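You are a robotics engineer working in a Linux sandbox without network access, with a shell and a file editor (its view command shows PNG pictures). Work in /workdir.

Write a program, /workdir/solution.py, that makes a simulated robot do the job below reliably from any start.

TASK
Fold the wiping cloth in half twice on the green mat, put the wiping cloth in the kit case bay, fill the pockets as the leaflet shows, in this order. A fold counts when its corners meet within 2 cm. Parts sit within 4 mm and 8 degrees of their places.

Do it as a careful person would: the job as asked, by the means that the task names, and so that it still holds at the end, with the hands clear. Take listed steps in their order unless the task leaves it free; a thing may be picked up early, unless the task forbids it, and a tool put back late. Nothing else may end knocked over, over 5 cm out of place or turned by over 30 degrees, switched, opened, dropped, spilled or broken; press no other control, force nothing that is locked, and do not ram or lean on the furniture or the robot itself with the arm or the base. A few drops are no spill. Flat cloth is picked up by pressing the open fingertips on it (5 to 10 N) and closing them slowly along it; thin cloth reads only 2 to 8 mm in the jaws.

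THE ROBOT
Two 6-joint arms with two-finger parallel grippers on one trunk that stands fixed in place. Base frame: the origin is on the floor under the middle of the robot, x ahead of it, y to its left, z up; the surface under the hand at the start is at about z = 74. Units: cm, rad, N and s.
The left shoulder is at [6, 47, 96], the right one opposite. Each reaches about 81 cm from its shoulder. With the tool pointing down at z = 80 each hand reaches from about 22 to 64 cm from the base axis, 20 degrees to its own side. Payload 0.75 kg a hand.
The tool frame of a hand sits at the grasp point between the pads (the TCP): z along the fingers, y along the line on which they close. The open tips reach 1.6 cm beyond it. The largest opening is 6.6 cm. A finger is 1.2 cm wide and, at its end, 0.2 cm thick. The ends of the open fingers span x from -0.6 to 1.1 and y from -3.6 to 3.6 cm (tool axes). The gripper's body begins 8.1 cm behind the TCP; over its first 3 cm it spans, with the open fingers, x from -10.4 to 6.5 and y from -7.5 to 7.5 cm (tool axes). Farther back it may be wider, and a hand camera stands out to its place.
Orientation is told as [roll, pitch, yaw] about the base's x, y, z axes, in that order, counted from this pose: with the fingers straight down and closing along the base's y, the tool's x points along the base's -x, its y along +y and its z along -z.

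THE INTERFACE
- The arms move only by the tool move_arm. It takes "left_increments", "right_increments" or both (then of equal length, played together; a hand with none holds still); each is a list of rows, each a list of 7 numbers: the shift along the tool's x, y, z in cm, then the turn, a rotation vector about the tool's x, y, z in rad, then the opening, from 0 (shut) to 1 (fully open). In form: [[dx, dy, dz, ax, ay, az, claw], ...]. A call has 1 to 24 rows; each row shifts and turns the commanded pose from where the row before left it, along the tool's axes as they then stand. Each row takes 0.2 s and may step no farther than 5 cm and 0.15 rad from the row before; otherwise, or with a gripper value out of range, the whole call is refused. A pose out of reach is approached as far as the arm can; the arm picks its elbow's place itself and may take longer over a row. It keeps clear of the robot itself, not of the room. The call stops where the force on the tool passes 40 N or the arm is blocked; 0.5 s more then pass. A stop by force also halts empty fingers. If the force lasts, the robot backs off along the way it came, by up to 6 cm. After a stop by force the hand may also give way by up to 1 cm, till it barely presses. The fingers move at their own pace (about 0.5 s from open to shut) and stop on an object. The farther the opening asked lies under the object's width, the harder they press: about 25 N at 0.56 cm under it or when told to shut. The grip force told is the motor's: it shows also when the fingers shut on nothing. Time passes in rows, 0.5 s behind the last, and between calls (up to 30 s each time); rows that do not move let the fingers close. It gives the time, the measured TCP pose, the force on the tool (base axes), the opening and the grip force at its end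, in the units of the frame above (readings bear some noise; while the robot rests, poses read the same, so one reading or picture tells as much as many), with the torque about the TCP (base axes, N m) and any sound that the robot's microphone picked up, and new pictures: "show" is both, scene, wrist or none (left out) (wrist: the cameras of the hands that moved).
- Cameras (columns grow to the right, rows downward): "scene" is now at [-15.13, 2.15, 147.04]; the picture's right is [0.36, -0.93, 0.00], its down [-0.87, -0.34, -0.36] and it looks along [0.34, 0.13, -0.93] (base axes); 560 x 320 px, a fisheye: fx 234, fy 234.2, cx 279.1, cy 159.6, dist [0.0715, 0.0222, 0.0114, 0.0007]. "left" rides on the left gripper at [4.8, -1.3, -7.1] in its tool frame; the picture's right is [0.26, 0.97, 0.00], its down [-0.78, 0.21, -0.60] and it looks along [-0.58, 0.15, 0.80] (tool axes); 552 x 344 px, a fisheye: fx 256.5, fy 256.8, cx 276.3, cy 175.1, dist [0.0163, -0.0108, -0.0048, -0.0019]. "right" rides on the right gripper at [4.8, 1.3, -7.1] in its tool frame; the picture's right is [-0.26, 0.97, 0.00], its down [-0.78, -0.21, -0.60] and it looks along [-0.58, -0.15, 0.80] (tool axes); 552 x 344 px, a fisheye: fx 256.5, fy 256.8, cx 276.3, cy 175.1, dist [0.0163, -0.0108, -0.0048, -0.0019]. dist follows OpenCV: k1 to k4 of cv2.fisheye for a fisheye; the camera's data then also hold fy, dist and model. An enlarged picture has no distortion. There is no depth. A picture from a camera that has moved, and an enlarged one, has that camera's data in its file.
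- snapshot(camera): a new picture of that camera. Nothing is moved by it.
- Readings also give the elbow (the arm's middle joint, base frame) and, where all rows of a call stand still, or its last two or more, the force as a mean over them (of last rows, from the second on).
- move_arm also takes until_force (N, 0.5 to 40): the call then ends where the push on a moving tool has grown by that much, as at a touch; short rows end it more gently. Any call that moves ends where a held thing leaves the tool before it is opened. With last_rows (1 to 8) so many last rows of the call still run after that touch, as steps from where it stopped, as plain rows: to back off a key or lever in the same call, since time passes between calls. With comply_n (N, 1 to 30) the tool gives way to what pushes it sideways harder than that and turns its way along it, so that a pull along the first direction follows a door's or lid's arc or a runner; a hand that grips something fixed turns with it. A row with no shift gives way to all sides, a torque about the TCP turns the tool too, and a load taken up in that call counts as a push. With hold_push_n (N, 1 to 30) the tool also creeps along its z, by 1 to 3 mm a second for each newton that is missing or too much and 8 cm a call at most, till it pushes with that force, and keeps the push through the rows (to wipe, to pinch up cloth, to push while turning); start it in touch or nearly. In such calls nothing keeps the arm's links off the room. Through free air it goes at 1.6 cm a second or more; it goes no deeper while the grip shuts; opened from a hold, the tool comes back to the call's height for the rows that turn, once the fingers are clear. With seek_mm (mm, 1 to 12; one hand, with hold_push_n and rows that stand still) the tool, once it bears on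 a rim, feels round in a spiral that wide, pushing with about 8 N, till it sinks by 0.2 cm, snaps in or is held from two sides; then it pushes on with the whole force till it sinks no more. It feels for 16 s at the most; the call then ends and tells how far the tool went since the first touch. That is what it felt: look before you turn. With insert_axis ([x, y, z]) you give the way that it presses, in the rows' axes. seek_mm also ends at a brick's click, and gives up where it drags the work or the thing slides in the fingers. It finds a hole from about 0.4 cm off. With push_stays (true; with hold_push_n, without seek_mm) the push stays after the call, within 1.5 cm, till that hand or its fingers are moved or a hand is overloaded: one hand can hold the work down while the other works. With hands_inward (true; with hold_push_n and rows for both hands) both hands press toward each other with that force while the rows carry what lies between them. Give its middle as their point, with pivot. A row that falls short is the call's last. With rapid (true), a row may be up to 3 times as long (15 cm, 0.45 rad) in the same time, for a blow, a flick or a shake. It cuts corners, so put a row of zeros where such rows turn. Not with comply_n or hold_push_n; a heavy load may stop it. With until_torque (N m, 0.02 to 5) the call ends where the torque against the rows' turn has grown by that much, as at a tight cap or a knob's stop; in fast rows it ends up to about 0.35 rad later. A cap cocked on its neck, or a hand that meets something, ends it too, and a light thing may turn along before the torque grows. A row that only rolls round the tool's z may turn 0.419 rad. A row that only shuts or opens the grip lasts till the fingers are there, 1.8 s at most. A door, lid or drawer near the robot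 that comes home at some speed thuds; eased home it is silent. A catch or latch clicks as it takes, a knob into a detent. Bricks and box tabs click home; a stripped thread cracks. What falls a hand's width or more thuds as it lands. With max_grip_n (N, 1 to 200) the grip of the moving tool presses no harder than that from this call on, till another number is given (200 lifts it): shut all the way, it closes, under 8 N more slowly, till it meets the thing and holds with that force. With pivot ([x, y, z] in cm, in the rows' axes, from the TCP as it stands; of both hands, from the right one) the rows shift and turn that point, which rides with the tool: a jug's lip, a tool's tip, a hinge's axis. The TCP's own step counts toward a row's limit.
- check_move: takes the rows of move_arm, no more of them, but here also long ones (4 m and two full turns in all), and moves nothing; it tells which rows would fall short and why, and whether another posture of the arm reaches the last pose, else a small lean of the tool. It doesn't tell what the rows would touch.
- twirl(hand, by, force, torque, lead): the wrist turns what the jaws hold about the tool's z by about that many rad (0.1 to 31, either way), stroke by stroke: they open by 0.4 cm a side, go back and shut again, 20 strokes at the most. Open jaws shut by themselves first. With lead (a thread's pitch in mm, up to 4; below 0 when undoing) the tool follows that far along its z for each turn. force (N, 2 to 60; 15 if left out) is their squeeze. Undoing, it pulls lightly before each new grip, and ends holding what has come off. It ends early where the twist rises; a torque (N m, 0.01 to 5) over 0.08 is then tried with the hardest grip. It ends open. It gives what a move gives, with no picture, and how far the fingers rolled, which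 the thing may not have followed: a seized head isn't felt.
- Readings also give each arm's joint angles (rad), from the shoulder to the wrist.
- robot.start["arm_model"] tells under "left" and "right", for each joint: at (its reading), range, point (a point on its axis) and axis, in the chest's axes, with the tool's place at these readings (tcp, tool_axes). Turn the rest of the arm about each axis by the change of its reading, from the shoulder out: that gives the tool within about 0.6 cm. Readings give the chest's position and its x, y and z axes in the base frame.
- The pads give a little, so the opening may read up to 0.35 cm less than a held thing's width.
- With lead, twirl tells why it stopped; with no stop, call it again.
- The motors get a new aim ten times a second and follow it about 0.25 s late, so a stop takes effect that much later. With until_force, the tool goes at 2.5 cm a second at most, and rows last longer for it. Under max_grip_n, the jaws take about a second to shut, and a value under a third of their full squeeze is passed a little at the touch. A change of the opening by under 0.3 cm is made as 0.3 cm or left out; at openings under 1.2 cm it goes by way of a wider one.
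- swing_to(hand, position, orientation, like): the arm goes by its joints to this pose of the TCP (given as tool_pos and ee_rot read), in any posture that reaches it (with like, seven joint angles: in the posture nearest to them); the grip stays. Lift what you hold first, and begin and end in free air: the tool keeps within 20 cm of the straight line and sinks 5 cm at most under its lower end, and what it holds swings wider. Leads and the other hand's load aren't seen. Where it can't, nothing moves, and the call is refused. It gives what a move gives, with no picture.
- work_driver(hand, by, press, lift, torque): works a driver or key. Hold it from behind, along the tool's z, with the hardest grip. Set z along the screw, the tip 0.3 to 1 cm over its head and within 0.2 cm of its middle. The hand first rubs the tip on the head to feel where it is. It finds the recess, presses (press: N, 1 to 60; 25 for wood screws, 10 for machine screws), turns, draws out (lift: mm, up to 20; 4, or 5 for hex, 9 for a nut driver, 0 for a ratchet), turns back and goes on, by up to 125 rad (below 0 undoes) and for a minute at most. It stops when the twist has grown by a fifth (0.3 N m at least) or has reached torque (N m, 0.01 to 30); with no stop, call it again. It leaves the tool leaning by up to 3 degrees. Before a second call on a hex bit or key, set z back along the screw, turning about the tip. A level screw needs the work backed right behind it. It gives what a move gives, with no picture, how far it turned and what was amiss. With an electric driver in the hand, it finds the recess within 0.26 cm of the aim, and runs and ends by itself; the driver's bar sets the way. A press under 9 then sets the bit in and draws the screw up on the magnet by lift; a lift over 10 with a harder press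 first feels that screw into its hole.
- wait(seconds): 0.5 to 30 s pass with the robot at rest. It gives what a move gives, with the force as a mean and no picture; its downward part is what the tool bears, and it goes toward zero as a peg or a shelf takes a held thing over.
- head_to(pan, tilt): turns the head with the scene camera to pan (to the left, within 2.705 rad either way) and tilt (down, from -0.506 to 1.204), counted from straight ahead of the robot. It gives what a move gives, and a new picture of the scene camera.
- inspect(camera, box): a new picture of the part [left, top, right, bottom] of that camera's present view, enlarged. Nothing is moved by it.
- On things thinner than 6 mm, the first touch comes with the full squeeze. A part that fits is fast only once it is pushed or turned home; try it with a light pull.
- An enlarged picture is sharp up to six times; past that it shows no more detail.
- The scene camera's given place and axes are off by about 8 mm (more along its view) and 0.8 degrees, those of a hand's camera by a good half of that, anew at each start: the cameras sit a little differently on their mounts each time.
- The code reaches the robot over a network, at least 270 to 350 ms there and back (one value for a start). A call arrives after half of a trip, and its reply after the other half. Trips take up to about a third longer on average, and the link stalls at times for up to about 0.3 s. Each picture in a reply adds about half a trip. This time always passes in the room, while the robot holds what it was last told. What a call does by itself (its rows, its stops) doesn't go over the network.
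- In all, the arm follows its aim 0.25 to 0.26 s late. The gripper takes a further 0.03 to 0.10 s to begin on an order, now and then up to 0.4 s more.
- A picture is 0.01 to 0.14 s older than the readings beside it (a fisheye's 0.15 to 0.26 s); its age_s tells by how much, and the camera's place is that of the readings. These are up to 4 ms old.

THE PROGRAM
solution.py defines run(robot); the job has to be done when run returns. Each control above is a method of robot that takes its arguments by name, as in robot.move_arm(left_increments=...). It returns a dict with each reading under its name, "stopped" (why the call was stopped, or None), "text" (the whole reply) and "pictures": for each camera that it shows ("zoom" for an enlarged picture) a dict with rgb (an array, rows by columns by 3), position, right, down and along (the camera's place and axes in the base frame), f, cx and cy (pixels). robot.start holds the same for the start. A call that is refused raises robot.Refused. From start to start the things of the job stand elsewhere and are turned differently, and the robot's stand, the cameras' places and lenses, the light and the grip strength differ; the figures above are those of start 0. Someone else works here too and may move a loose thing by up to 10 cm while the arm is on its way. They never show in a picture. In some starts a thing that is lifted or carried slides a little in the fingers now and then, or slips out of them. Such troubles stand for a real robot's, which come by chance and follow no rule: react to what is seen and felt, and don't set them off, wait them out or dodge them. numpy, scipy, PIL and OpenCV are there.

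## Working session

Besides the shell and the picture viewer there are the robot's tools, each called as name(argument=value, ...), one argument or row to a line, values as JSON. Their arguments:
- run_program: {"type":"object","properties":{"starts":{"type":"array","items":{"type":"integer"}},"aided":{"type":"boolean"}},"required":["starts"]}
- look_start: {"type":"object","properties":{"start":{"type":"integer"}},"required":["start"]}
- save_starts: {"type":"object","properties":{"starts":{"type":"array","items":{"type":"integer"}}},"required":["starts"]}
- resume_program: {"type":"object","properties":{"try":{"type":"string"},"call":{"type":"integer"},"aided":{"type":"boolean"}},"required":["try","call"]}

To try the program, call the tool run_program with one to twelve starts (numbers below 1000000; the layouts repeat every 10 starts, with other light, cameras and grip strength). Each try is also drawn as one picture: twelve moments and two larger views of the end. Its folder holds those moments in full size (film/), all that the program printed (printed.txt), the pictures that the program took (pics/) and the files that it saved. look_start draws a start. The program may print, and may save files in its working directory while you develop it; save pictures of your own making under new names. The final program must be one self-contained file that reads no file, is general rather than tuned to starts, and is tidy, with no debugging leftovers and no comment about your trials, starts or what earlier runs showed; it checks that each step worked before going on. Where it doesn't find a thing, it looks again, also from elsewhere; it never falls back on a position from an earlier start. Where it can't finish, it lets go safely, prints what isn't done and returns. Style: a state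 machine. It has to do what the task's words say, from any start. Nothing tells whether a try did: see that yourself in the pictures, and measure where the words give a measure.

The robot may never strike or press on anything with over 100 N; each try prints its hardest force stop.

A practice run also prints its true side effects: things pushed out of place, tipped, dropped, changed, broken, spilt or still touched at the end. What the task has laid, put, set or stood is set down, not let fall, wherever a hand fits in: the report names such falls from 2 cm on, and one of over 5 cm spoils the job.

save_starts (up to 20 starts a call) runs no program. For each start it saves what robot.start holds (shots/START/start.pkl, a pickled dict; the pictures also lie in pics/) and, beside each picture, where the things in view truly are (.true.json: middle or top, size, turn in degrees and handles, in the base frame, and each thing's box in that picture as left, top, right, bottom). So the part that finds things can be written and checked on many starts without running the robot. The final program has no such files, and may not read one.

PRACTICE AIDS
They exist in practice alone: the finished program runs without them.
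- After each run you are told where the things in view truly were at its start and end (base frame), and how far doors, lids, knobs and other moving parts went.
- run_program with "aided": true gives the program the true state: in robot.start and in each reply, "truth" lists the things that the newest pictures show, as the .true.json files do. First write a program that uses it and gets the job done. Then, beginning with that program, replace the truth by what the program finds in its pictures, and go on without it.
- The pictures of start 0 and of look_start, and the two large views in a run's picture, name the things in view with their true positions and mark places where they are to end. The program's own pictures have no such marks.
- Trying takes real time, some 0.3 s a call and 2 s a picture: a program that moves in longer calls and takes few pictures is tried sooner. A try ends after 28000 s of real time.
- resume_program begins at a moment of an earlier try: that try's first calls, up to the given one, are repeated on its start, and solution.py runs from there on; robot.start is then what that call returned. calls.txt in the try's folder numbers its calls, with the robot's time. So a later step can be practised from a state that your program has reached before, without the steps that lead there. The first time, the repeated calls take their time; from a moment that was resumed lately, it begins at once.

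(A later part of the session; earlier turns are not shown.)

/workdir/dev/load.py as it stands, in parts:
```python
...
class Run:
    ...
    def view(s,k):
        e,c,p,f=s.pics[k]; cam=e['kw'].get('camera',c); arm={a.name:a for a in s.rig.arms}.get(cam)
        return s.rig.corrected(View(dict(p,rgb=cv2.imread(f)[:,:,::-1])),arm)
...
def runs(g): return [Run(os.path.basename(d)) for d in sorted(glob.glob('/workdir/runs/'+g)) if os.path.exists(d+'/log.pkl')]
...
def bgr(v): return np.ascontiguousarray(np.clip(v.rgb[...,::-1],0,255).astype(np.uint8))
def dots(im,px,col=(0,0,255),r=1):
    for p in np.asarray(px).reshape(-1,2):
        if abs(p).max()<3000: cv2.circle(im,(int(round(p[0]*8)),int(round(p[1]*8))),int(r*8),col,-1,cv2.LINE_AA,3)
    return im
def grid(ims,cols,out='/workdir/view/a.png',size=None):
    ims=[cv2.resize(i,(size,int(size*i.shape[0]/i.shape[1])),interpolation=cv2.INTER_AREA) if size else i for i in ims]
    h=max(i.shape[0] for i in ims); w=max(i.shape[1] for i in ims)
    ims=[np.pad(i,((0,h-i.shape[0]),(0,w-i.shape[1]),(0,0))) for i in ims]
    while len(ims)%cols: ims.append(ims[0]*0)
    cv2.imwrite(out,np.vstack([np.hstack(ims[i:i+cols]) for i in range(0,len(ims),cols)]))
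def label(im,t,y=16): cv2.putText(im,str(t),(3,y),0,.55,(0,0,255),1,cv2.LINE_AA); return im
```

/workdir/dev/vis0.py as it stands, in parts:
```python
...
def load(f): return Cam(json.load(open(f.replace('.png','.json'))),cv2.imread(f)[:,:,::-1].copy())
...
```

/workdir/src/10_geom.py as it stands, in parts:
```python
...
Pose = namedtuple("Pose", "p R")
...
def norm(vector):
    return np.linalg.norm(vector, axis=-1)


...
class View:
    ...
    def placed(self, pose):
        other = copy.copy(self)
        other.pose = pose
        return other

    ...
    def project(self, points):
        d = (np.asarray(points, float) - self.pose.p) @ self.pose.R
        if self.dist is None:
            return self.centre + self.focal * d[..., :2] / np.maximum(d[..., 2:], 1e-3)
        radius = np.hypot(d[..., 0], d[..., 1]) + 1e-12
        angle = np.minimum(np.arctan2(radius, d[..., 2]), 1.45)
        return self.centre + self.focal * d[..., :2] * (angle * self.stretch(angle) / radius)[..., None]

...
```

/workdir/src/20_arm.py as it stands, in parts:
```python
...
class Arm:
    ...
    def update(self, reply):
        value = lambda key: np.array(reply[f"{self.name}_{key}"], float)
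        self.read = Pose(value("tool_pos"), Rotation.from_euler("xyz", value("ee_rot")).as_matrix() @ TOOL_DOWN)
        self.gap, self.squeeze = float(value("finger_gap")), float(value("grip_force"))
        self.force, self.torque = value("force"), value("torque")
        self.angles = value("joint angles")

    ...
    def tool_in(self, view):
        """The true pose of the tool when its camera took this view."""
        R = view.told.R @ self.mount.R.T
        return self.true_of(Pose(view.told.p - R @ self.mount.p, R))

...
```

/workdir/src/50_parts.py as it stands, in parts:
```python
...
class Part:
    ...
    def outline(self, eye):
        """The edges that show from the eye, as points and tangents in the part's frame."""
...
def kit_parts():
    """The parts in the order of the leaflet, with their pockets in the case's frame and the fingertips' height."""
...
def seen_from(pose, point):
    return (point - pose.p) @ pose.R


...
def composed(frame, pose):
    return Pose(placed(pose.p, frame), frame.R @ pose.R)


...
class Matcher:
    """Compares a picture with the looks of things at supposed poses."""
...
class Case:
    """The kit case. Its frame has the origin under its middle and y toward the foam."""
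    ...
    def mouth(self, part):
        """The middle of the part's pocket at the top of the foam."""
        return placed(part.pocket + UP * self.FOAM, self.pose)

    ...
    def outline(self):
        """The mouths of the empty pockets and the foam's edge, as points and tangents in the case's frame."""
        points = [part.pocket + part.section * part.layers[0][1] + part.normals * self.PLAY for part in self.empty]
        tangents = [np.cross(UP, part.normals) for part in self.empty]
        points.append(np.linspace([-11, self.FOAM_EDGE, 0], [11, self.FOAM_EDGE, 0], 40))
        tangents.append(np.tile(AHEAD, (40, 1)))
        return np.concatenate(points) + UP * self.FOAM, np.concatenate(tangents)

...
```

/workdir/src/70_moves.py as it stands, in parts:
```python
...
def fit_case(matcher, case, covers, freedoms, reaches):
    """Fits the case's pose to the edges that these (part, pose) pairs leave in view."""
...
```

```bash
cd /workdir; cat > dev/ins.py <<'E'
exec(open('/workdir/dev/load.py').read())
def events(r):
    L=open(r.d+'log.txt').read().split('\n'); out=[]; cur=None
    for i,l in enumerate(L):
        m=re.match(r'## (\d+) ([a-zA-Z]+)(\d)',l)
        if m and m[2]=='case': cur=dict(k=int(m[3]),case=int(m[1]))
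        if m and cur and m[2] in('lookA','lookB','done'): cur[m[2]]=int(m[1])
        if m and m[2]=='held': last=int(m[1])
        if l.startswith('   stuck'): cur['stuck']=last
        if l.startswith('   push') and 'z' not in cur: cur['z']=float(l.split(']')[0].split()[-1])
        if l.startswith('   in'): cur['in']=last; out.append(cur); cur=dict(cur)
    return out
def pic(r,n): return [k for k,p in enumerate(r.pics) if p[0]['n']==n][0]
if __name__=='__main__':
    ims=[]
    for r in runs('045_start239')+runs('045_start225'):
        for e in events(r):
            if 'stuck' in e and e['z']>-.3: ims.append(label(bgr(r.view(pic(r,e['stuck']))),r.d[-4:-1]+' %d'%e['k']))
    grid(ims[:12],4,size=450)
E
python3 dev/ins.py
```

```text
(no output)
```

View /workdir/view/a.png

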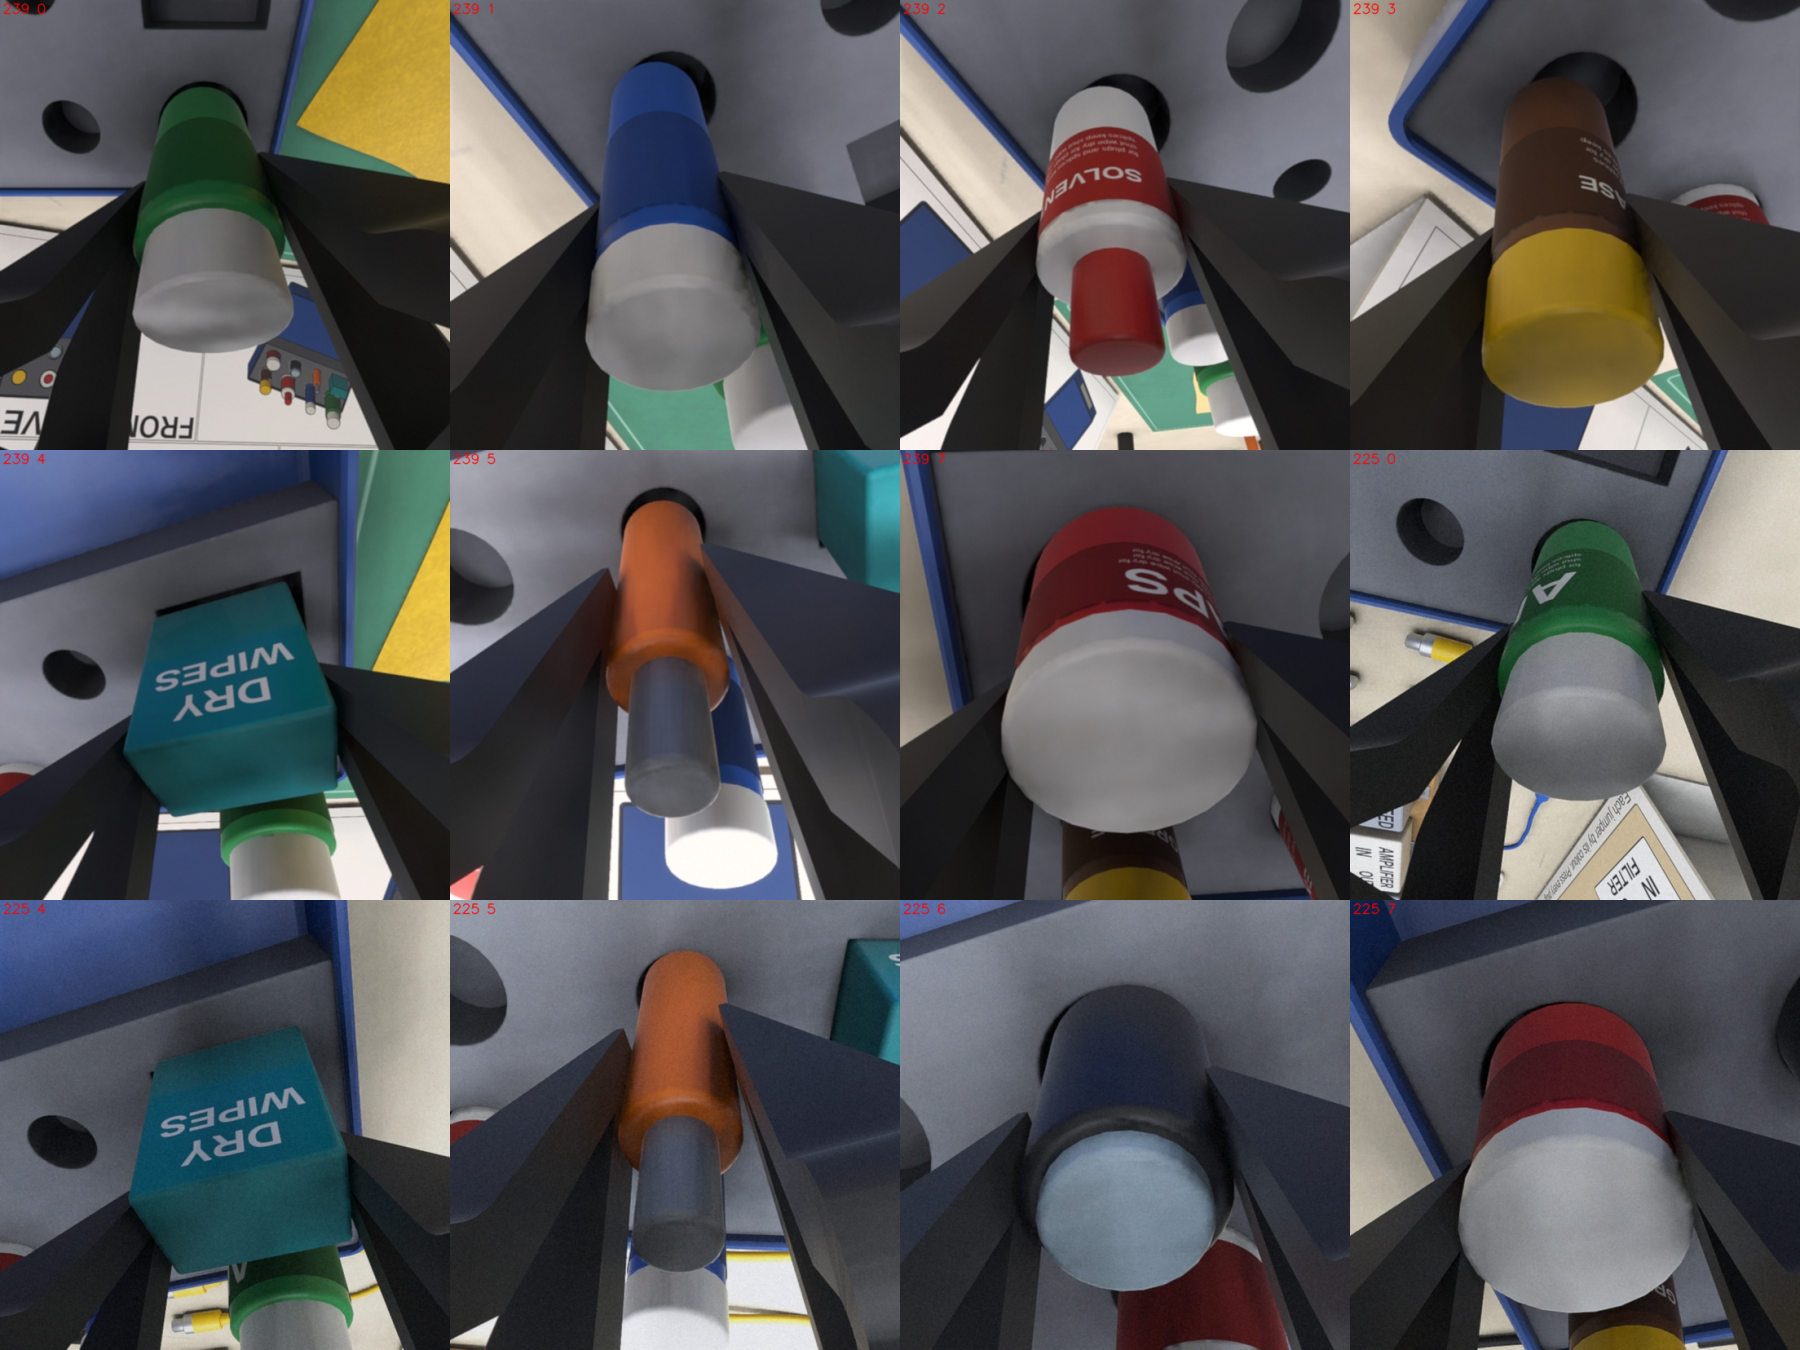

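```bash
cd /workdir; cat > dev/ins2.py <<'E'
exec(open('/workdir/dev/ins.py').read().split("if __name__")[0])
P=kit_parts(); C=Case(P)
def over(r,n,part):
    S=pickle.load(open(r.d+'state.pkl','rb')); s=S[n]; k=pic(r,n); v=r.view(k); im=bgr(v)
    C.pose=Pose(*s['case']); dots(im,v.project(placed(C.outline()[0],C.pose)),(0,255,0),1)
    pose=composed(r.rig.right.tool_in(v),Pose(*s['held'])); dots(im,v.project(placed(part.outline(seen_from(pose,v.pose.p))[0],pose)),(0,0,255),1)
    return im
if __name__=='__main__':
    r=Run('045_start'+sys.argv[1]); ims=[]
    for e in events(r):
        if str(e['k']) in sys.argv[2]: ims+=[label(over(r,e[t],P[e['k']]),t) for t in ('lookA','lookB','stuck')]
    grid(ims,3,size=552)
E
python3 dev/ins2.py 239 123
```

```text
(no output)
```

View /workdir/view/a.png

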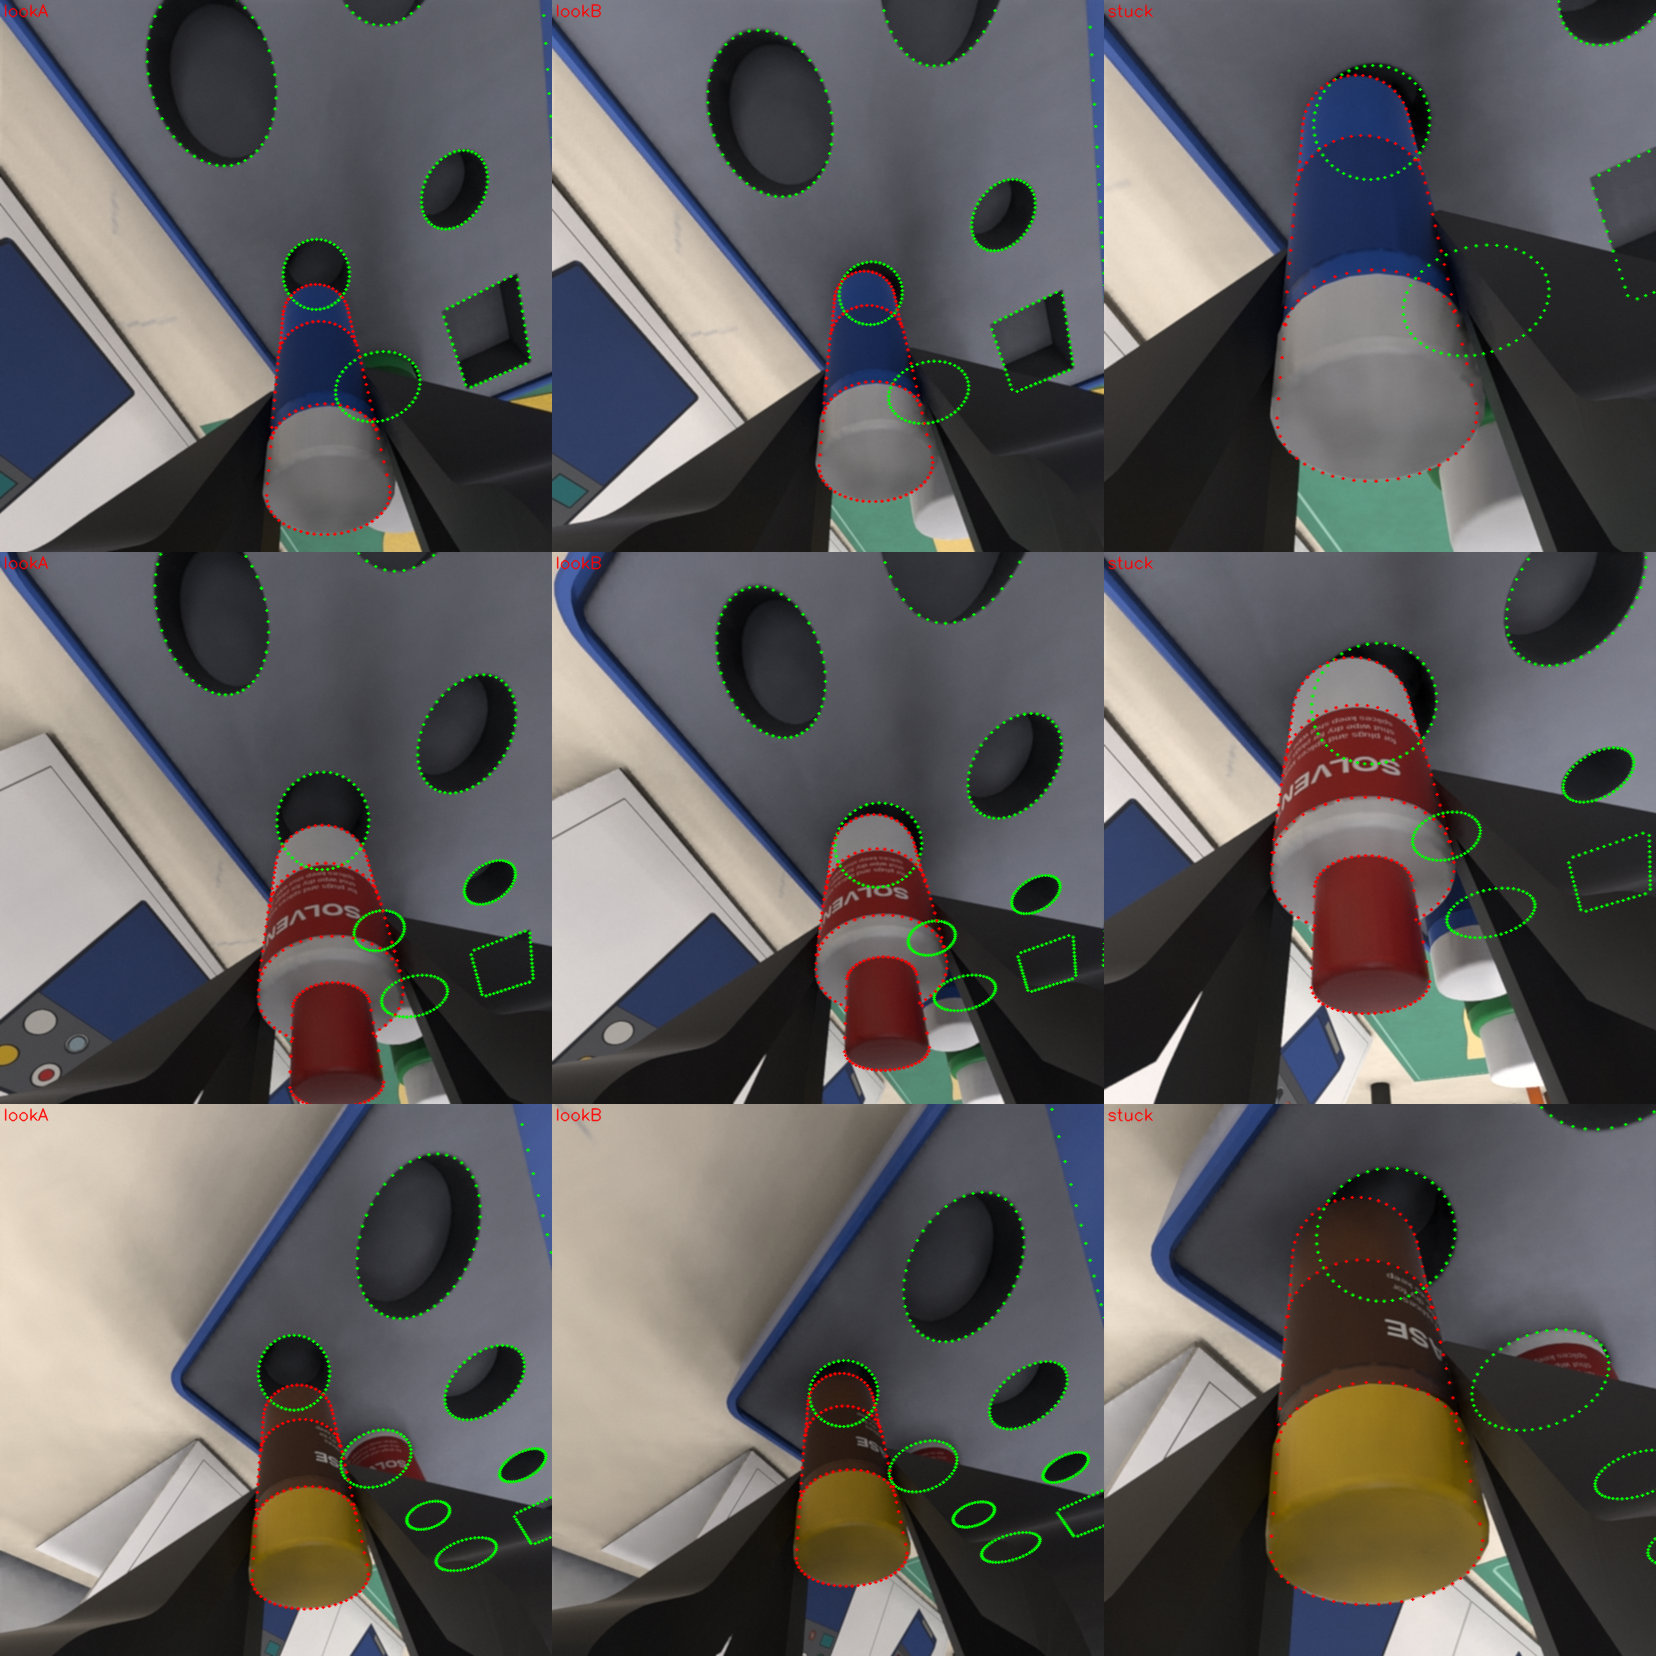

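```bash
cd /workdir; grep -E "lookB|fine|^   0 |push|stuck|^   in|0\.6|0\.9|1\.4" runs/045_start239/log.txt | grep -vE "held|sight|above|settled|top|gap|at " | cut -c1-150 | head -64; python3 - <<'E'
exec(open('/workdir/dev/load.py').read())
r=Run('045_start239')
for e in r.log:
    if e['kw'].get('seek_mm'): print(e['n'],round(e['wall']),e['r']['t']-r.log[e['n']-2]['r']['t'],[l for l in e['r']['text'].split('\n') if not re.match(r'(left_|right_|t:|chest|head)',l)])
import collections
W=collections.defaultdict(lambda:[0,0,0])
for e,p in zip(r.log[1:],r.log):
    k=e['name']+('_push' if 'hold_push_n' in e['kw'] else ''); W[k][0]+=1; W[k][1]+=e['wall']; W[k][2]+=sum(len(e['kw'].get(a+'_increments',[])) for a in('left','right'))*.2
print(dict(W))
E
```

```text
## 62 case0 0.91 [0.01 0.14 0.14] [-0.05  0.26 -0.13]
## 66 lookA0 0.99 [0.01 0.02 0.05] [ 0.12 -0.27  0.1 ] miss [-0.75  0.02  2.64] [-0.   0.3 -0.1]
   1.4 [-0.08  0.02  1.38] [ 0.   0.1 -0.3]
   0.9 [0.02 0.02 0.86] [ 0.   0.2 -0.3]
   0.6 [ 0.02 -0.01  0.58] [ 0.   0.  -0.4]
## 71 lookB0 0.98 [-0.05 -0.01  0.02] [0.17 0.04 0.03] miss [0.03 0.03 0.56] [-0.2  0.1  0.3]
   fine [ 0.08 -0.04  0.38] [-0.2  0.2  0.3]
   fine [ 0.1  -0.07  0.28] [-0.2  0.3  0.3]
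   fine [ 0.06 -0.09  0.06] [-0.2  0.5  0.3]
   fine [0.02 0.02 0.12] [-0.2  0.5  0.4]
   0 [0.01 0.02 0.11] [-0.2  0.5  0.4]
   push [-0.07  0.28 -0.08] [-0.1 -0.   0.3] [-0.8 -0.2  5.9]
   stuck [-0.07  0.27 -0.08] [-0.2 -0.1  1. ]
   seek ['t: 152.5', 'left_tool_pos: [25.89, 60.75, 101.09]', 'left_ee_rot: [0.04, 0.061, 0.23]'] [-0.92  0.79 -2.35] [ 0.2 -0.8  1.3]
   push [-0.91  0.79 -2.34] [ 0.2 -0.7  1.4] [-6.4 -1.   4.8]
   in [-0.85  0.71 -2.32] [-0.4  0.3  1.9]
## 119 case1 1.0 [ 0.42  0.92 -0.21] [ 0.18 -0.03 -0.89]
   2.2 [-0.67  0.09  2.31] [-0.1 -0.1 -0.1]
## 123 lookA1 0.93 [-0.05 -0.05  0.23] [-0.11 -0.17  0.01] miss [-0.69  0.15  2.05] [-0.3  0.2  0.6]
   1.4 [-0.1  -0.23  0.79] [-0.2  0.6  0.2]
   0.9 [ 0.07 -0.08  0.98] [-0.1  0.5  0.1]
   0.6 [ 0.08 -0.07  0.62] [-0.1  0.7  0.1]
## 128 lookB1 0.88 [0.04 0.   0.02] [ 0.1  -0.17 -0.05] miss [ 0.07 -0.11  0.59] [-0.2  1.   0.4]
   fine [0.05 0.04 0.43] [-0.3  0.9  0.3]
   fine [0.02 0.08 0.42] [-0.2  0.8  0.3]
   fine [0.05 0.14 0.33] [-0.2  0.6  0.3]
   fine [ 0.    0.02 -0.07] [-0.2  0.8  0.2]
   0 [ 0.    0.03 -0.09] [-0.2  0.7  0.2]
   push [-0.01  0.02 -0.08] [-0.2  0.7  0.2] [4.7 0.  3. ]
   stuck [-0.    0.01 -0.07] [-0.4  0.6 -0.1]
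   push [-0.11 -0.25 -2.53] [ 0.5  0.4 -0.2] [2.9 0.4 7.6]
   in [-0.81 -0.18 -2.38] [ 6.4 -0.1 -0.9]
   down 0.44 [34.14 -0.15 74.37] [-0.41  0.58] [ 0.9 -2.7  6.3]
## 176 case2 0.91 [-0.11 -0.06 -0.19] [-0.01  0.25 -0.11]
## 180 lookA2 0.79 [-0.   -0.05  0.19] [-0.19  0.03  0.01] miss [-0.75  0.18  2.17] [ 0.1 -0.3  0.9]
   1.4 [-0.11  0.06  1.31] [-0.   0.   0.1]
   0.9 [-0.01  0.01  0.93] [-0.1  0.  -0.1]
   0.6 [-0.02 -0.1   0.59] [-0.   0.1 -0.2]
## 185 lookB2 0.74 [-0.03 -0.03  0.04] [ 0.08 -0.12 -0.06] miss [-0.04 -0.07  0.54] [-0.1  0.3 -0.5]
   fine [-0.03 -0.2   0.19] [-0.1  0.7 -0.4]
   fine [-0.    0.01  0.27] [-0.1  0.6 -0.3]
   0 [0.01 0.   0.06] [-0.1  0.7 -0.4]
   push [0.08 0.3  0.06] [-0.2  0.  -0.5] [-3.4 -0.4  7. ]
   stuck [0.07 0.3  0.06] [-0.1  0.  -0.5]
   seek ['t: 385.3', 'left_tool_pos: [25.79, 60.78, 102.92]', 'left_ee_rot: [0.049, 0.039, 0.235]'] [ 0.82  0.39 -2.32] [ 1.1 -0.6 -0.6]
   push [ 0.84  0.66 -2.32] [ 1.2 -1.3 -0.7] [-0.9 -0.6  8. ]
   in [ 0.72  0.76 -2.27] [ 2.2 -2.4 -2. ]
   seen [51.28 38.8  74.  ] [50.8, 37.9, 77.7] 0 [74.0, 81.4]
   down 0.41 [34.16 -0.08 74.38] [0.17 0.1 ] [-1.4  2.6  3.9]
## 232 case3 0.95 [ 1.01 -0.57 -0.14] [ 0.06  0.09 -0.45]
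   4.5 [-0.91  0.41  5.07] [ 0.  -0.5 -0.1]
   1.4 [-0.17 -0.07  0.98] [-0.1  0.2  0.5]
   0.9 [-0.04 -0.08  0.95] [-0.1  0.2  0.3]
   0.6 [-0.03 -0.1   0.68] [0.  0.4 0.3]
## 241 lookB3 0.77 [ 0.01 -0.01  0.03] [-0.01 -0.1  -0.01] miss [-0.07 -0.13  0.66] [0.2 0.7 0.5]
   fine [-0.    0.03  0.3 ] [0.2 0.7 0.5]
   0 [0.03 0.13 0.28] [0.2 0.4 0.4]
   push [0.12 0.45 0.02] [ 0.  -0.3  0.1] [ 1.1 -0.9  8. ]
   stuck [0.13 0.44 0.03] [-0.  -0.2  1. ]
   push [-0.42  0.32 -2.42] [ 0.5 -0.8  0.3] [-0.4 -0.3  5.3]
   in [ 0.35 -0.31 -2.22] [-6.7  4.7  0.5]
## 288 case4 0.95 [ 0.29  0.02 -0.22] [-0.31 -0.32  0.36]
   4.5 [-0.61 -0.03  4.61] [-0.1  0.  -0.5]
   1.4 [-0.23  0.09  1.32] [ 0.2 -0.   0.6]Traceback (most recent call last):
  File "<stdin>", line 4, in <module>
KeyError: 't'
```

```bash
cd /workdir; cat > dev/ins3.py <<'E'
exec(open('/workdir/dev/ins2.py').read().split("if __name__=='__main__':\n    r=Run('045")[0])
for r in runs('045_*'):
    S=pickle.load(open(r.d+'state.pkl','rb')); a=r.rig.right
    for e in events(r):
        if 'stuck' not in e or e['z']<-.4: continue
        n=e['stuck']; v=r.view(pic(r,n)); s=S[n]; C.pose=Pose(*s['case']); held=Pose(*s['held']); part=P[e['k']]
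        f=lambda t:(composed(t,held).p-C.mouth(part))
        out=[]
        for m in (n-3,n-2,n-1):
            a.update(r.log[m-1]['r']); out.append(f(a.pose))
        t=a.tool_in(v); pose=composed(t,held); m0=C.mouth(part); w=m0-C.pose.p
        fr=[np.r_[-np.cross(x,w),x] for x in np.eye(3)*.005]+[np.r_[x,0,0,0] for x in np.diag([.3,.3,.05])]
        ag=fit_case(Matcher(v,m0,.04),C,[(part,pose)],fr,(.3,.15,.08))
        print(r.d[-4:-1],e['k'],*out,'pic',composed(t,held).p-m0,'refit',C.mouth(part)-m0,'%.2f'%ag)
r=Run('045_start239')
for e in r.log:
    if e['kw'].get('seek_mm'): print(e['n'],round(e['wall']),[l for l in e['r']['text'].split('\n') if not re.match(r'(left_|right_|t:|chest|head)',l)])
import collections
W=collections.defaultdict(lambda:[0,0,0])
for e,p in zip(r.log[1:],r.log):
    k=e['name']+('_push' if 'hold_push_n' in e['kw'] else ''); W[k][0]+=1; W[k][1]+=round(e['wall'],1); W[k][2]+=sum(len(e['kw'].get(a+'_increments',[])) for a in('left','right'))/5
print({k:np.round(v).tolist() for k,v in W.items()})
E
python3 dev/ins3.py
```

```text
200 1 [-0.03  0.    0.01] [-0.04 -0.01 -0.02] [ 0.06  0.05 -0.26] pic [ 0.24  0.11 -0.24] refit [-0.   -0.01 -0.03] 0.58
200 2 [ 0.03 -0.02  0.19] [-0.01 -0.03  0.05] [ 0.02  0.05 -0.07] pic [ 0.21  0.11 -0.04] refit [0.02 0.01 0.05] 0.64
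203 0 [-0.07  0.05 -0.08] [-0.08  0.02 -0.1 ] [ 0.05  0.01 -0.22] pic [ 0.35  0.13 -0.15] refit [ 0.18  0.07 -0.01] 0.73
211 1 [-0.11 -0.01 -0.07] [-0.1   0.01 -0.07] [ 0.2   0.16 -0.28] pic [ 0.19 -0.03 -0.25] refit [ 0.05 -0.01 -0.04] 0.77
211 2 [-0.06 -0.08  0.13] [-0.05 -0.02  0.11] [ 0.21  0.1  -0.18] pic [ 0.18 -0.07 -0.13] refit [ 0.06  0.   -0.01] 0.57
211 3 [ 0.03 -0.05  0.57] [ 0.21 -0.07  0.1 ] [ 0.41 -0.11 -0.08] pic [ 0.41 -0.28 -0.02] refit [ 0.02  0.01 -0.07] 0.52
211 4 [-0.01  0.02  0.27] [0.09 0.02 0.22] [0.09 0.01 0.23] pic [0.11 0.04 0.28] refit [0.02 0.04 0.03] 0.75
211 5 [ 0.33 -0.07  0.41] [ 0.32 -0.07  0.4 ] [-0.15 -0.08  0.31] pic [-0.11 -0.02  0.35] refit [0.01 0.08 0.09] 0.56
214 0 [ 0.01 -0.02  0.14] [ 0.04 -0.01 -0.02] [ 0.09  0.02 -0.29] pic [ 0.04  0.05 -0.32] refit [ 0.04  0.06 -0.01] 0.50
214 1 [-0.09 -0.09  0.1 ] [-0.02 -0.07  0.09] [ 0.04 -0.04  0.11] pic [ 0.14 -0.39  0.11] refit [-0.02  0.02 -0.04] 0.65
214 2 [-0.   -0.02  0.2 ] [-0.04  0.02  0.13] [0.09 0.09 0.01] pic [ 0.26 -0.28 -0.03] refit [-0.02 -0.04 -0.01] 0.56
214 3 [-0.04 -0.04  0.43] [ 0.11 -0.08  0.05] [ 0.11 -0.08  0.04] pic [ 0.25 -0.46  0.02] refit [0.02 0.02 0.02] 0.82
217 1 [0.24 0.04 0.15] [ 0.11  0.01 -0.09] [ 0.08  0.02 -0.08] pic [ 0.14 -0.33 -0.11] refit [-0.01 -0.01 -0.06] 0.53
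217 2 [-0.05 -0.04  0.27] [-0.01 -0.06  0.02] [ 0.09 -0.03  0.04] pic [ 0.16 -0.37  0.03] refit [ 0.05 -0.01  0.  ] 0.55
217 3 [0.05 0.01 0.22] [0.2  0.12 0.21] [ 0.5   0.22 -0.02] pic [ 0.53 -0.12 -0.06] refit [-0.   -0.07  0.  ] 0.41
222 0 [ 0.08 -0.03  0.02] [ 0.08 -0.01  0.01] [ 0.25  0.09 -0.23] pic [ 0.31  0.06 -0.23] refit [0.22 0.05 0.01] 1.00
225 0 [ 0.05 -0.05  0.12] [ 0.07 -0.05  0.12] [ 0.27 -0.04 -0.06] pic [ 0.31  0.15 -0.06] refit [ 0.16  0.04 -0.01] 0.95
225 4 [-0.02  0.16  0.15] [0.01 0.17 0.15] [0.03 0.16 0.13] pic [0.17 0.46 0.1 ] refit [0.03 0.03 0.  ] 0.76
225 5 [-0.17  0.04  0.11] [-0.03  0.07  0.12] [0.02 0.05 0.11] pic [0.12 0.28 0.13] refit [0.05 0.03 0.03] 0.60
225 6 [0.02 0.   0.42] [ 0.05 -0.01  0.14] [ 0.03 -0.02  0.13] pic [0.15 0.23 0.14] refit [-0.01 -0.04  0.03] 0.59
225 7 [-0.09 -0.04  0.12] [ 0.03 -0.04  0.1 ] [ 0.07 -0.06  0.1 ] pic [0.19 0.22 0.07] refit [0.1  0.04 0.01] 0.73
239 0 [ 0.02 -0.02  0.12] [ 0.02 -0.01  0.11] [ 0.24  0.13 -0.08] pic [ 0.34  0.06 -0.11] refit [ 0.24  0.08 -0.01] 1.00
239 1 [ 0.02 -0.01 -0.06] [ 0.02 -0.01 -0.08] [ 0.01  0.   -0.07] pic [ 0.36 -0.   -0.11] refit [-0.02 -0.02 -0.04] 0.59
239 2 [0.   0.   0.27] [ 0.   -0.01  0.06] [ 0.31 -0.    0.06] pic [ 0.68  0.01 -0.  ] refit [ 0.04 -0.01 -0.01] 0.46
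239 3 [0.02 0.   0.3 ] [ 0.13 -0.01  0.29] [ 0.46 -0.03  0.03] pic [ 0.76  0.01 -0.03] refit [-0.02  0.02 -0.02] 0.42
239 4 [-0.12 -0.06  0.36] [ 0.09 -0.01  0.31] [-0.02 -0.06  0.35] pic [ 0.04 -0.15  0.3 ] refit [ 0.1   0.04 -0.01] 0.66
239 5 [ 0.05 -0.04  0.25] [ 0.05 -0.04  0.09] [0.15 0.03 0.05] pic [ 0.21 -0.01  0.04] refit [0.02 0.03 0.03] 0.45
239 7 [ 0.07 -0.    0.27] [0.09 0.02 0.06] [ 0.33 -0.02 -0.13] pic [ 0.44 -0.11 -0.15] refit [-0.07 -0.05  0.04] 0.39
79 22 ["right joints allow a turn about the tool's z of: [3.142, -2.793]", 'the right tool went since the first touch: [0.17, 0.85, -0.02]']
136 19 ["right joints allow a turn about the tool's z of: [4.363, -1.571]", 'the right tool went since the first touch: [-0.37, -0.14, -2.45]', 'stopped in row 4 (right hand): it sank and bears again, or is held from two sides; the commanded pose is now the measured one']
191 26 ["right joints allow a turn about the tool's z of: [4.538, -1.396]", 'the right tool went since the first touch: [0.19, -0.85, -2.38]', 'stopped in row 4 (right hand): it sank and bears again, or is held from two sides; the commanded pose is now the measured one']
246 20 ["right joints allow a turn about the tool's z of: [4.363, -1.571]", 'the right tool went since the first touch: [-0.39, 0.4, -2.42]', 'stopped in row 4 (right hand): it sank and bears again, or is held from two sides; the commanded pose is now the measured one']
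305 21 ["right joints allow a turn about the tool's z of: [2.793, -3.142]", 'the right tool went since the first touch: [0.62, 0.12, -2.35]', 'stopped in row 4 (right hand): it sank and bears again, or is held from two sides; the commanded pose is now the measured one']
364 9 ["right joints allow a turn about the tool's z of: [2.967, -3.142]", 'the right tool went since the first touch: [0.23, 0.15, -2.3]', 'stopped in row 4 (right hand): it sank and bears again, or is held from two sides; the commanded pose is now the measured one']
423 9 ["right joints allow a turn about the tool's z of: [3.491, -2.618]", 'the right tool went since the first touch: [0.05, 0.06, -1.53]', 'stopped in row 4 (right hand): it sank and bears again, or is held from two sides; the commanded pose is now the measured one']
{'head_to': [3.0, 9.0, 0.0], 'inspect': [94.0, 170.0, 0.0], 'move_arm': [285.0, 770.0, 414.0], 'snapshot': [19.0, 34.0, 0.0], 'move_arm_push': [28.0, 205.0, 34.0]}
```

```bash
cd /workdir; python3 - <<'E'
import re,glob,numpy as np
for d in sorted(glob.glob('runs/045_*')):
    L=open(d+'/log.txt').read().split('\n'); out=[]; S=[]
    for i,l in enumerate(L):
        if ' held' in l:
            t=l.replace('[',' ').replace(']',' ').split(); v=np.array(t[3:],float)
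            if np.linalg.norm(v[5:8])>.4 or np.hypot(*v[8:10])>2.5 or v[1]<.55: out.append((t[1],t[2],v[:2].tolist(),v[5:11].tolist(),L[i+1][:9].strip()))
        if ' sight' in l:
            t=l.replace('[',' ').replace(']',' ').split(); v=np.array(t[3:],float)
            if v[0]<.6 or v[1]<.6 or np.linalg.norm(v[2:])>.9: S.append((t[1],t[2],v.tolist()))
    print(d); [print('  ',o) for o in out+S]
E
python3 - <<'E'
exec(open('/workdir/dev/load.py').read())
r=Run('045_start211')
for e in r.log[418:]:
    t={t['name']:t for t in e['r'].get('truth') or []}.get('dust cap pot')
    print(e['n'],e['name'],e['r'].get('t'),e['r'].get('left_tool_pos'),t and t['centre'])
E
ls runs/045_start211/film; cat runs/045_start211/printed.txt
```

```text
419 move_arm 856.9 [26.94, 60.09, 102.65] [63.0, 27.1, 76.5]
420 inspect None None [63.0, 27.1, 76.5]
421 move_arm 861.3 [26.94, 60.09, 102.66] [63.0, 27.1, 76.5]
422 inspect None None [63.0, 27.1, 76.5]
423 move_arm 867.2 [61.38, 27.32, 87.78] [63.0, 27.1, 76.5]
424 inspect None None [63.0, 27.1, 76.5]
425 move_arm 869.4 [62.03, 27.06, 82.24] [58.0, 24.1, 76.5]
426 move_arm 871.0 [62.72, 27.04, 81.02] [58.0, 24.1, 76.5]
427 move_arm 872.7 [63.17, 27.07, 79.15] [58.0, 24.1, 76.5]
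428 move_arm 874.7 [63.19, 27.12, 79.05] [58.0, 24.1, 76.5]
429 move_arm 876.8 [63.21, 27.12, 79.05] [58.0, 24.1, 76.5]
430 move_arm 879.3 [61.65, 27.84, 85.52] [58.0, 24.1, 76.5]
431 move_arm 880.7 [60.47, 28.34, 93.13] [58.0, 24.1, 76.5]
432 move_arm 885.5 [27.27, 60.41, 103.95] [58.0, 24.1, 76.5]
00_0s.png
01_41s.png
02_59s.png
03_98s.png
04_142s.png
05_181s.png
06_283s.png
07_354s.png
08_506s.png
09_693s.png
10_780s.png
11_886s.png
['ok', 'seek', 'seek', 'seek', 'seek', 'seek', 'ok', 'noL']Traceback (most recent call last):
  File "<stdin>", line 6, in <module>
ValueError: could not convert string to float: 'stopped'
```

```bash
cd /workdir; python3 - <<'E'
import re,glob,numpy as np
for d in sorted(glob.glob('runs/045_*')):
    L=open(d+'/log.txt').read().split('\n'); out=[]; S=[]
    for i,l in enumerate(L):
        if not l.startswith('##'): continue
        if ' held' in l:
            t=l.replace('[',' ').replace(']',' ').split(); v=np.array(t[3:],float)
            if (np.linalg.norm(v[5:8])>.45 or np.hypot(*v[8:10])>3 or v[1]<.5) and not L[i+1].startswith('   in'): out.append((t[1],t[2],v[:2].tolist(),v[5:11].tolist(),L[i+1][:9].strip()))
        if ' sight' in l:
            t=l.replace('[',' ').replace(']',' ').split(); v=np.array(t[3:],float)
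            if v[0]<.6 or v[1]<.55 or np.linalg.norm(v[2:])>1: S.append((t[1],t[2],v.tolist()))
    print(d); [print('  ',*o) for o in out+S]
E
```

```text
runs/045_start200
   149 held2 [0.65, 0.57] [-0.94, 0.05, -0.33, 0.29, -9.42, -0.16] ## 152 he
   152 held2 [0.72, 0.92] [0.94, 0.07, 0.3, -0.26, 9.23, 0.47] down 0
   222 sight3 [0.48, 0.4, -0.22, 0.5, 0.55]
   252 sight4 [0.24, 0.08, -1.58, 1.42, -0.03]
runs/045_start203
   94 held1 [0.56, 0.7] [0.21, 0.07, -0.57, 0.3, -0.53, -8.28] ## 96 hel
   96 held1 [0.54, 0.76] [-0.15, 0.05, 0.55, -0.27, -0.63, 4.38] down 0
   108 sight1 [0.14, 0.2, 0.81, 0.04, -0.09]
   138 sight2 [0.02, 0.23, -0.39, -1.54, 0.12]
   168 sight4 [0.3, 0.17, -0.47, -1.71, -0.27]
runs/045_start206
   105 sight1 [0.82, 0.49, 0.21, 0.05, -0.21]
   135 sight2 [0.01, 0.11, 1.55, -0.69, -0.04]
   165 sight4 [0.3, 0.29, -1.37, -1.04, -0.3]
runs/045_start211
   114 held1 [0.55, 0.86] [-0.6, -0.2, -0.24, 1.16, -5.26, -4.31] ## 116 ca
   228 held3 [0.55, 0.84] [-0.19, -0.03, -0.43, -0.46, -1.47, 0.04] ## 231 ca
   264 held4 [0.66, 0.83] [0.57, -0.01, 0.77, 0.12, 8.85, 0.04] down 0
   355 held5 [0.67, 0.91] [-0.28, -0.02, -0.1, 0.48, -4.23, -0.32] stuck
   221 sight3 [0.56, 0.8, 0.04, 0.17, 0.03]
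runs/045_start214
   94 held1 [0.59, 0.76] [-0.1, -0.11, -0.51, 6.56, 0.7, 10.59] ## 96 hel
   96 held1 [0.54, 0.78] [0.1, 0.05, 0.18, 3.67, -0.08, 7.57] down 0
   395 held6 [0.54, 0.83] [-0.52, -0.27, 0.11, 3.17, -3.91, -1.27] ## 397 ca
   220 sight3 [0.59, 0.61, -0.38, -0.03, -0.03]
runs/045_start217
   111 held1 [0.71, 0.8] [-0.15, 0.07, -0.58, -0.62, -0.24, 7.19] ## 113 ca
   116 held1 [0.67, 0.85] [-0.13, -0.04, 0.84, -0.22, 2.76, 1.42] ## 117 lo
   225 held3 [0.63, 0.82] [0.01, -0.02, 0.39, -1.11, 3.62, -0.24] ## 227 ca
runs/045_start222
   96 held1 [0.58, 0.63] [0.15, 0.09, -0.69, 0.02, -0.63, -3.85] ## 98 hel
   98 held1 [0.61, 0.78] [-0.14, 0.05, 0.61, -0.06, -0.42, 4.75] down 0
   124 held2 [0.51, 0.5] [-0.98, 0.18, -0.3, -0.35, -8.73, 0.77] ## 126 he
   126 held2 [0.75, 0.89] [0.91, -0.01, 0.18, 0.32, 8.23, 0.93] !! 128
   110 sight1 [0.71, 0.48, 0.3, 0.11, 0.16]
   139 sight2 [0.36, 0.08, -0.23, 0.4, -0.26]
   172 sight7 [0.33, 0.26, 1.9, -2.08, 0.0]
runs/045_start225
   205 held3 [0.7, 0.73] [-0.03, 0.03, -0.1, -0.35, 3.34, -2.02] ## 207 he
   287 held4 [0.6, 0.73] [-0.17, 0.02, -0.01, -0.15, -3.15, -1.56] ## 288 lo
   299 held4 [0.58, 0.84] [0.19, -0.04, -0.01, 0.59, 3.26, 1.25] stuck
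   375 held6 [0.72, 0.72] [-0.25, 0.05, 0.41, -0.64, -5.45, -0.35] ## 377 he
   218 sight3 [0.59, 0.82, 0.1, -0.01, 0.12]
runs/045_start228
   89 held1 [0.61, 0.73] [0.03, 0.07, -0.54, -0.18, -0.34, -5.26] ## 91 hel
   91 held1 [0.64, 0.78] [-0.13, 0.04, 0.55, 0.28, 1.11, -0.81] down 0
   161 sight2 [0.7, 0.54, -0.34, 0.04, -0.07]
   217 sight3 [0.46, 0.42, 0.52, 0.29, 0.98]
runs/045_start239
   37 held0 [0.46, 0.43] [-1.06, 0.03, -0.28, -0.14, -9.18, -0.66] ## 39 hel
   39 held0 [0.47, 0.44] [-0.01, -0.01, -0.08, 0.0, -0.11, 0.47] down 0
   96 held1 [0.58, 0.74] [0.17, 0.14, -0.6, -0.04, 0.01, 4.89] ## 98 hel
   98 held1 [0.55, 0.81] [-0.11, 0.03, 0.53, 0.39, 0.96, 0.17] down 0
   153 held2 [0.44, 0.35] [-0.98, 0.01, -0.71, 0.51, -11.32, 0.28] ## 155 he
   155 held2 [0.55, 0.88] [0.95, 0.14, 0.48, 0.04, 11.24, -1.86] down 0
   304 held4 [0.62, 0.73] [0.22, -0.03, -0.03, 0.56, 3.48, 1.11] stuck
   404 held7 [0.57, 0.53] [-0.55, -0.18, 0.06, 4.1, -7.76, -2.11] ## 406 ca
   409 held7 [0.64, 0.49] [-0.03, -0.05, -0.08, 1.13, -0.33, -0.56] ## 410 lo
   51 sight0 [0.76, 0.72, -0.82, 1.5, 0.28]
   201 sight3 [0.55, 0.87, -0.19, -0.4, 0.16]
   222 sight3 [0.59, 0.84, -0.31, 0.12, 0.34]
```

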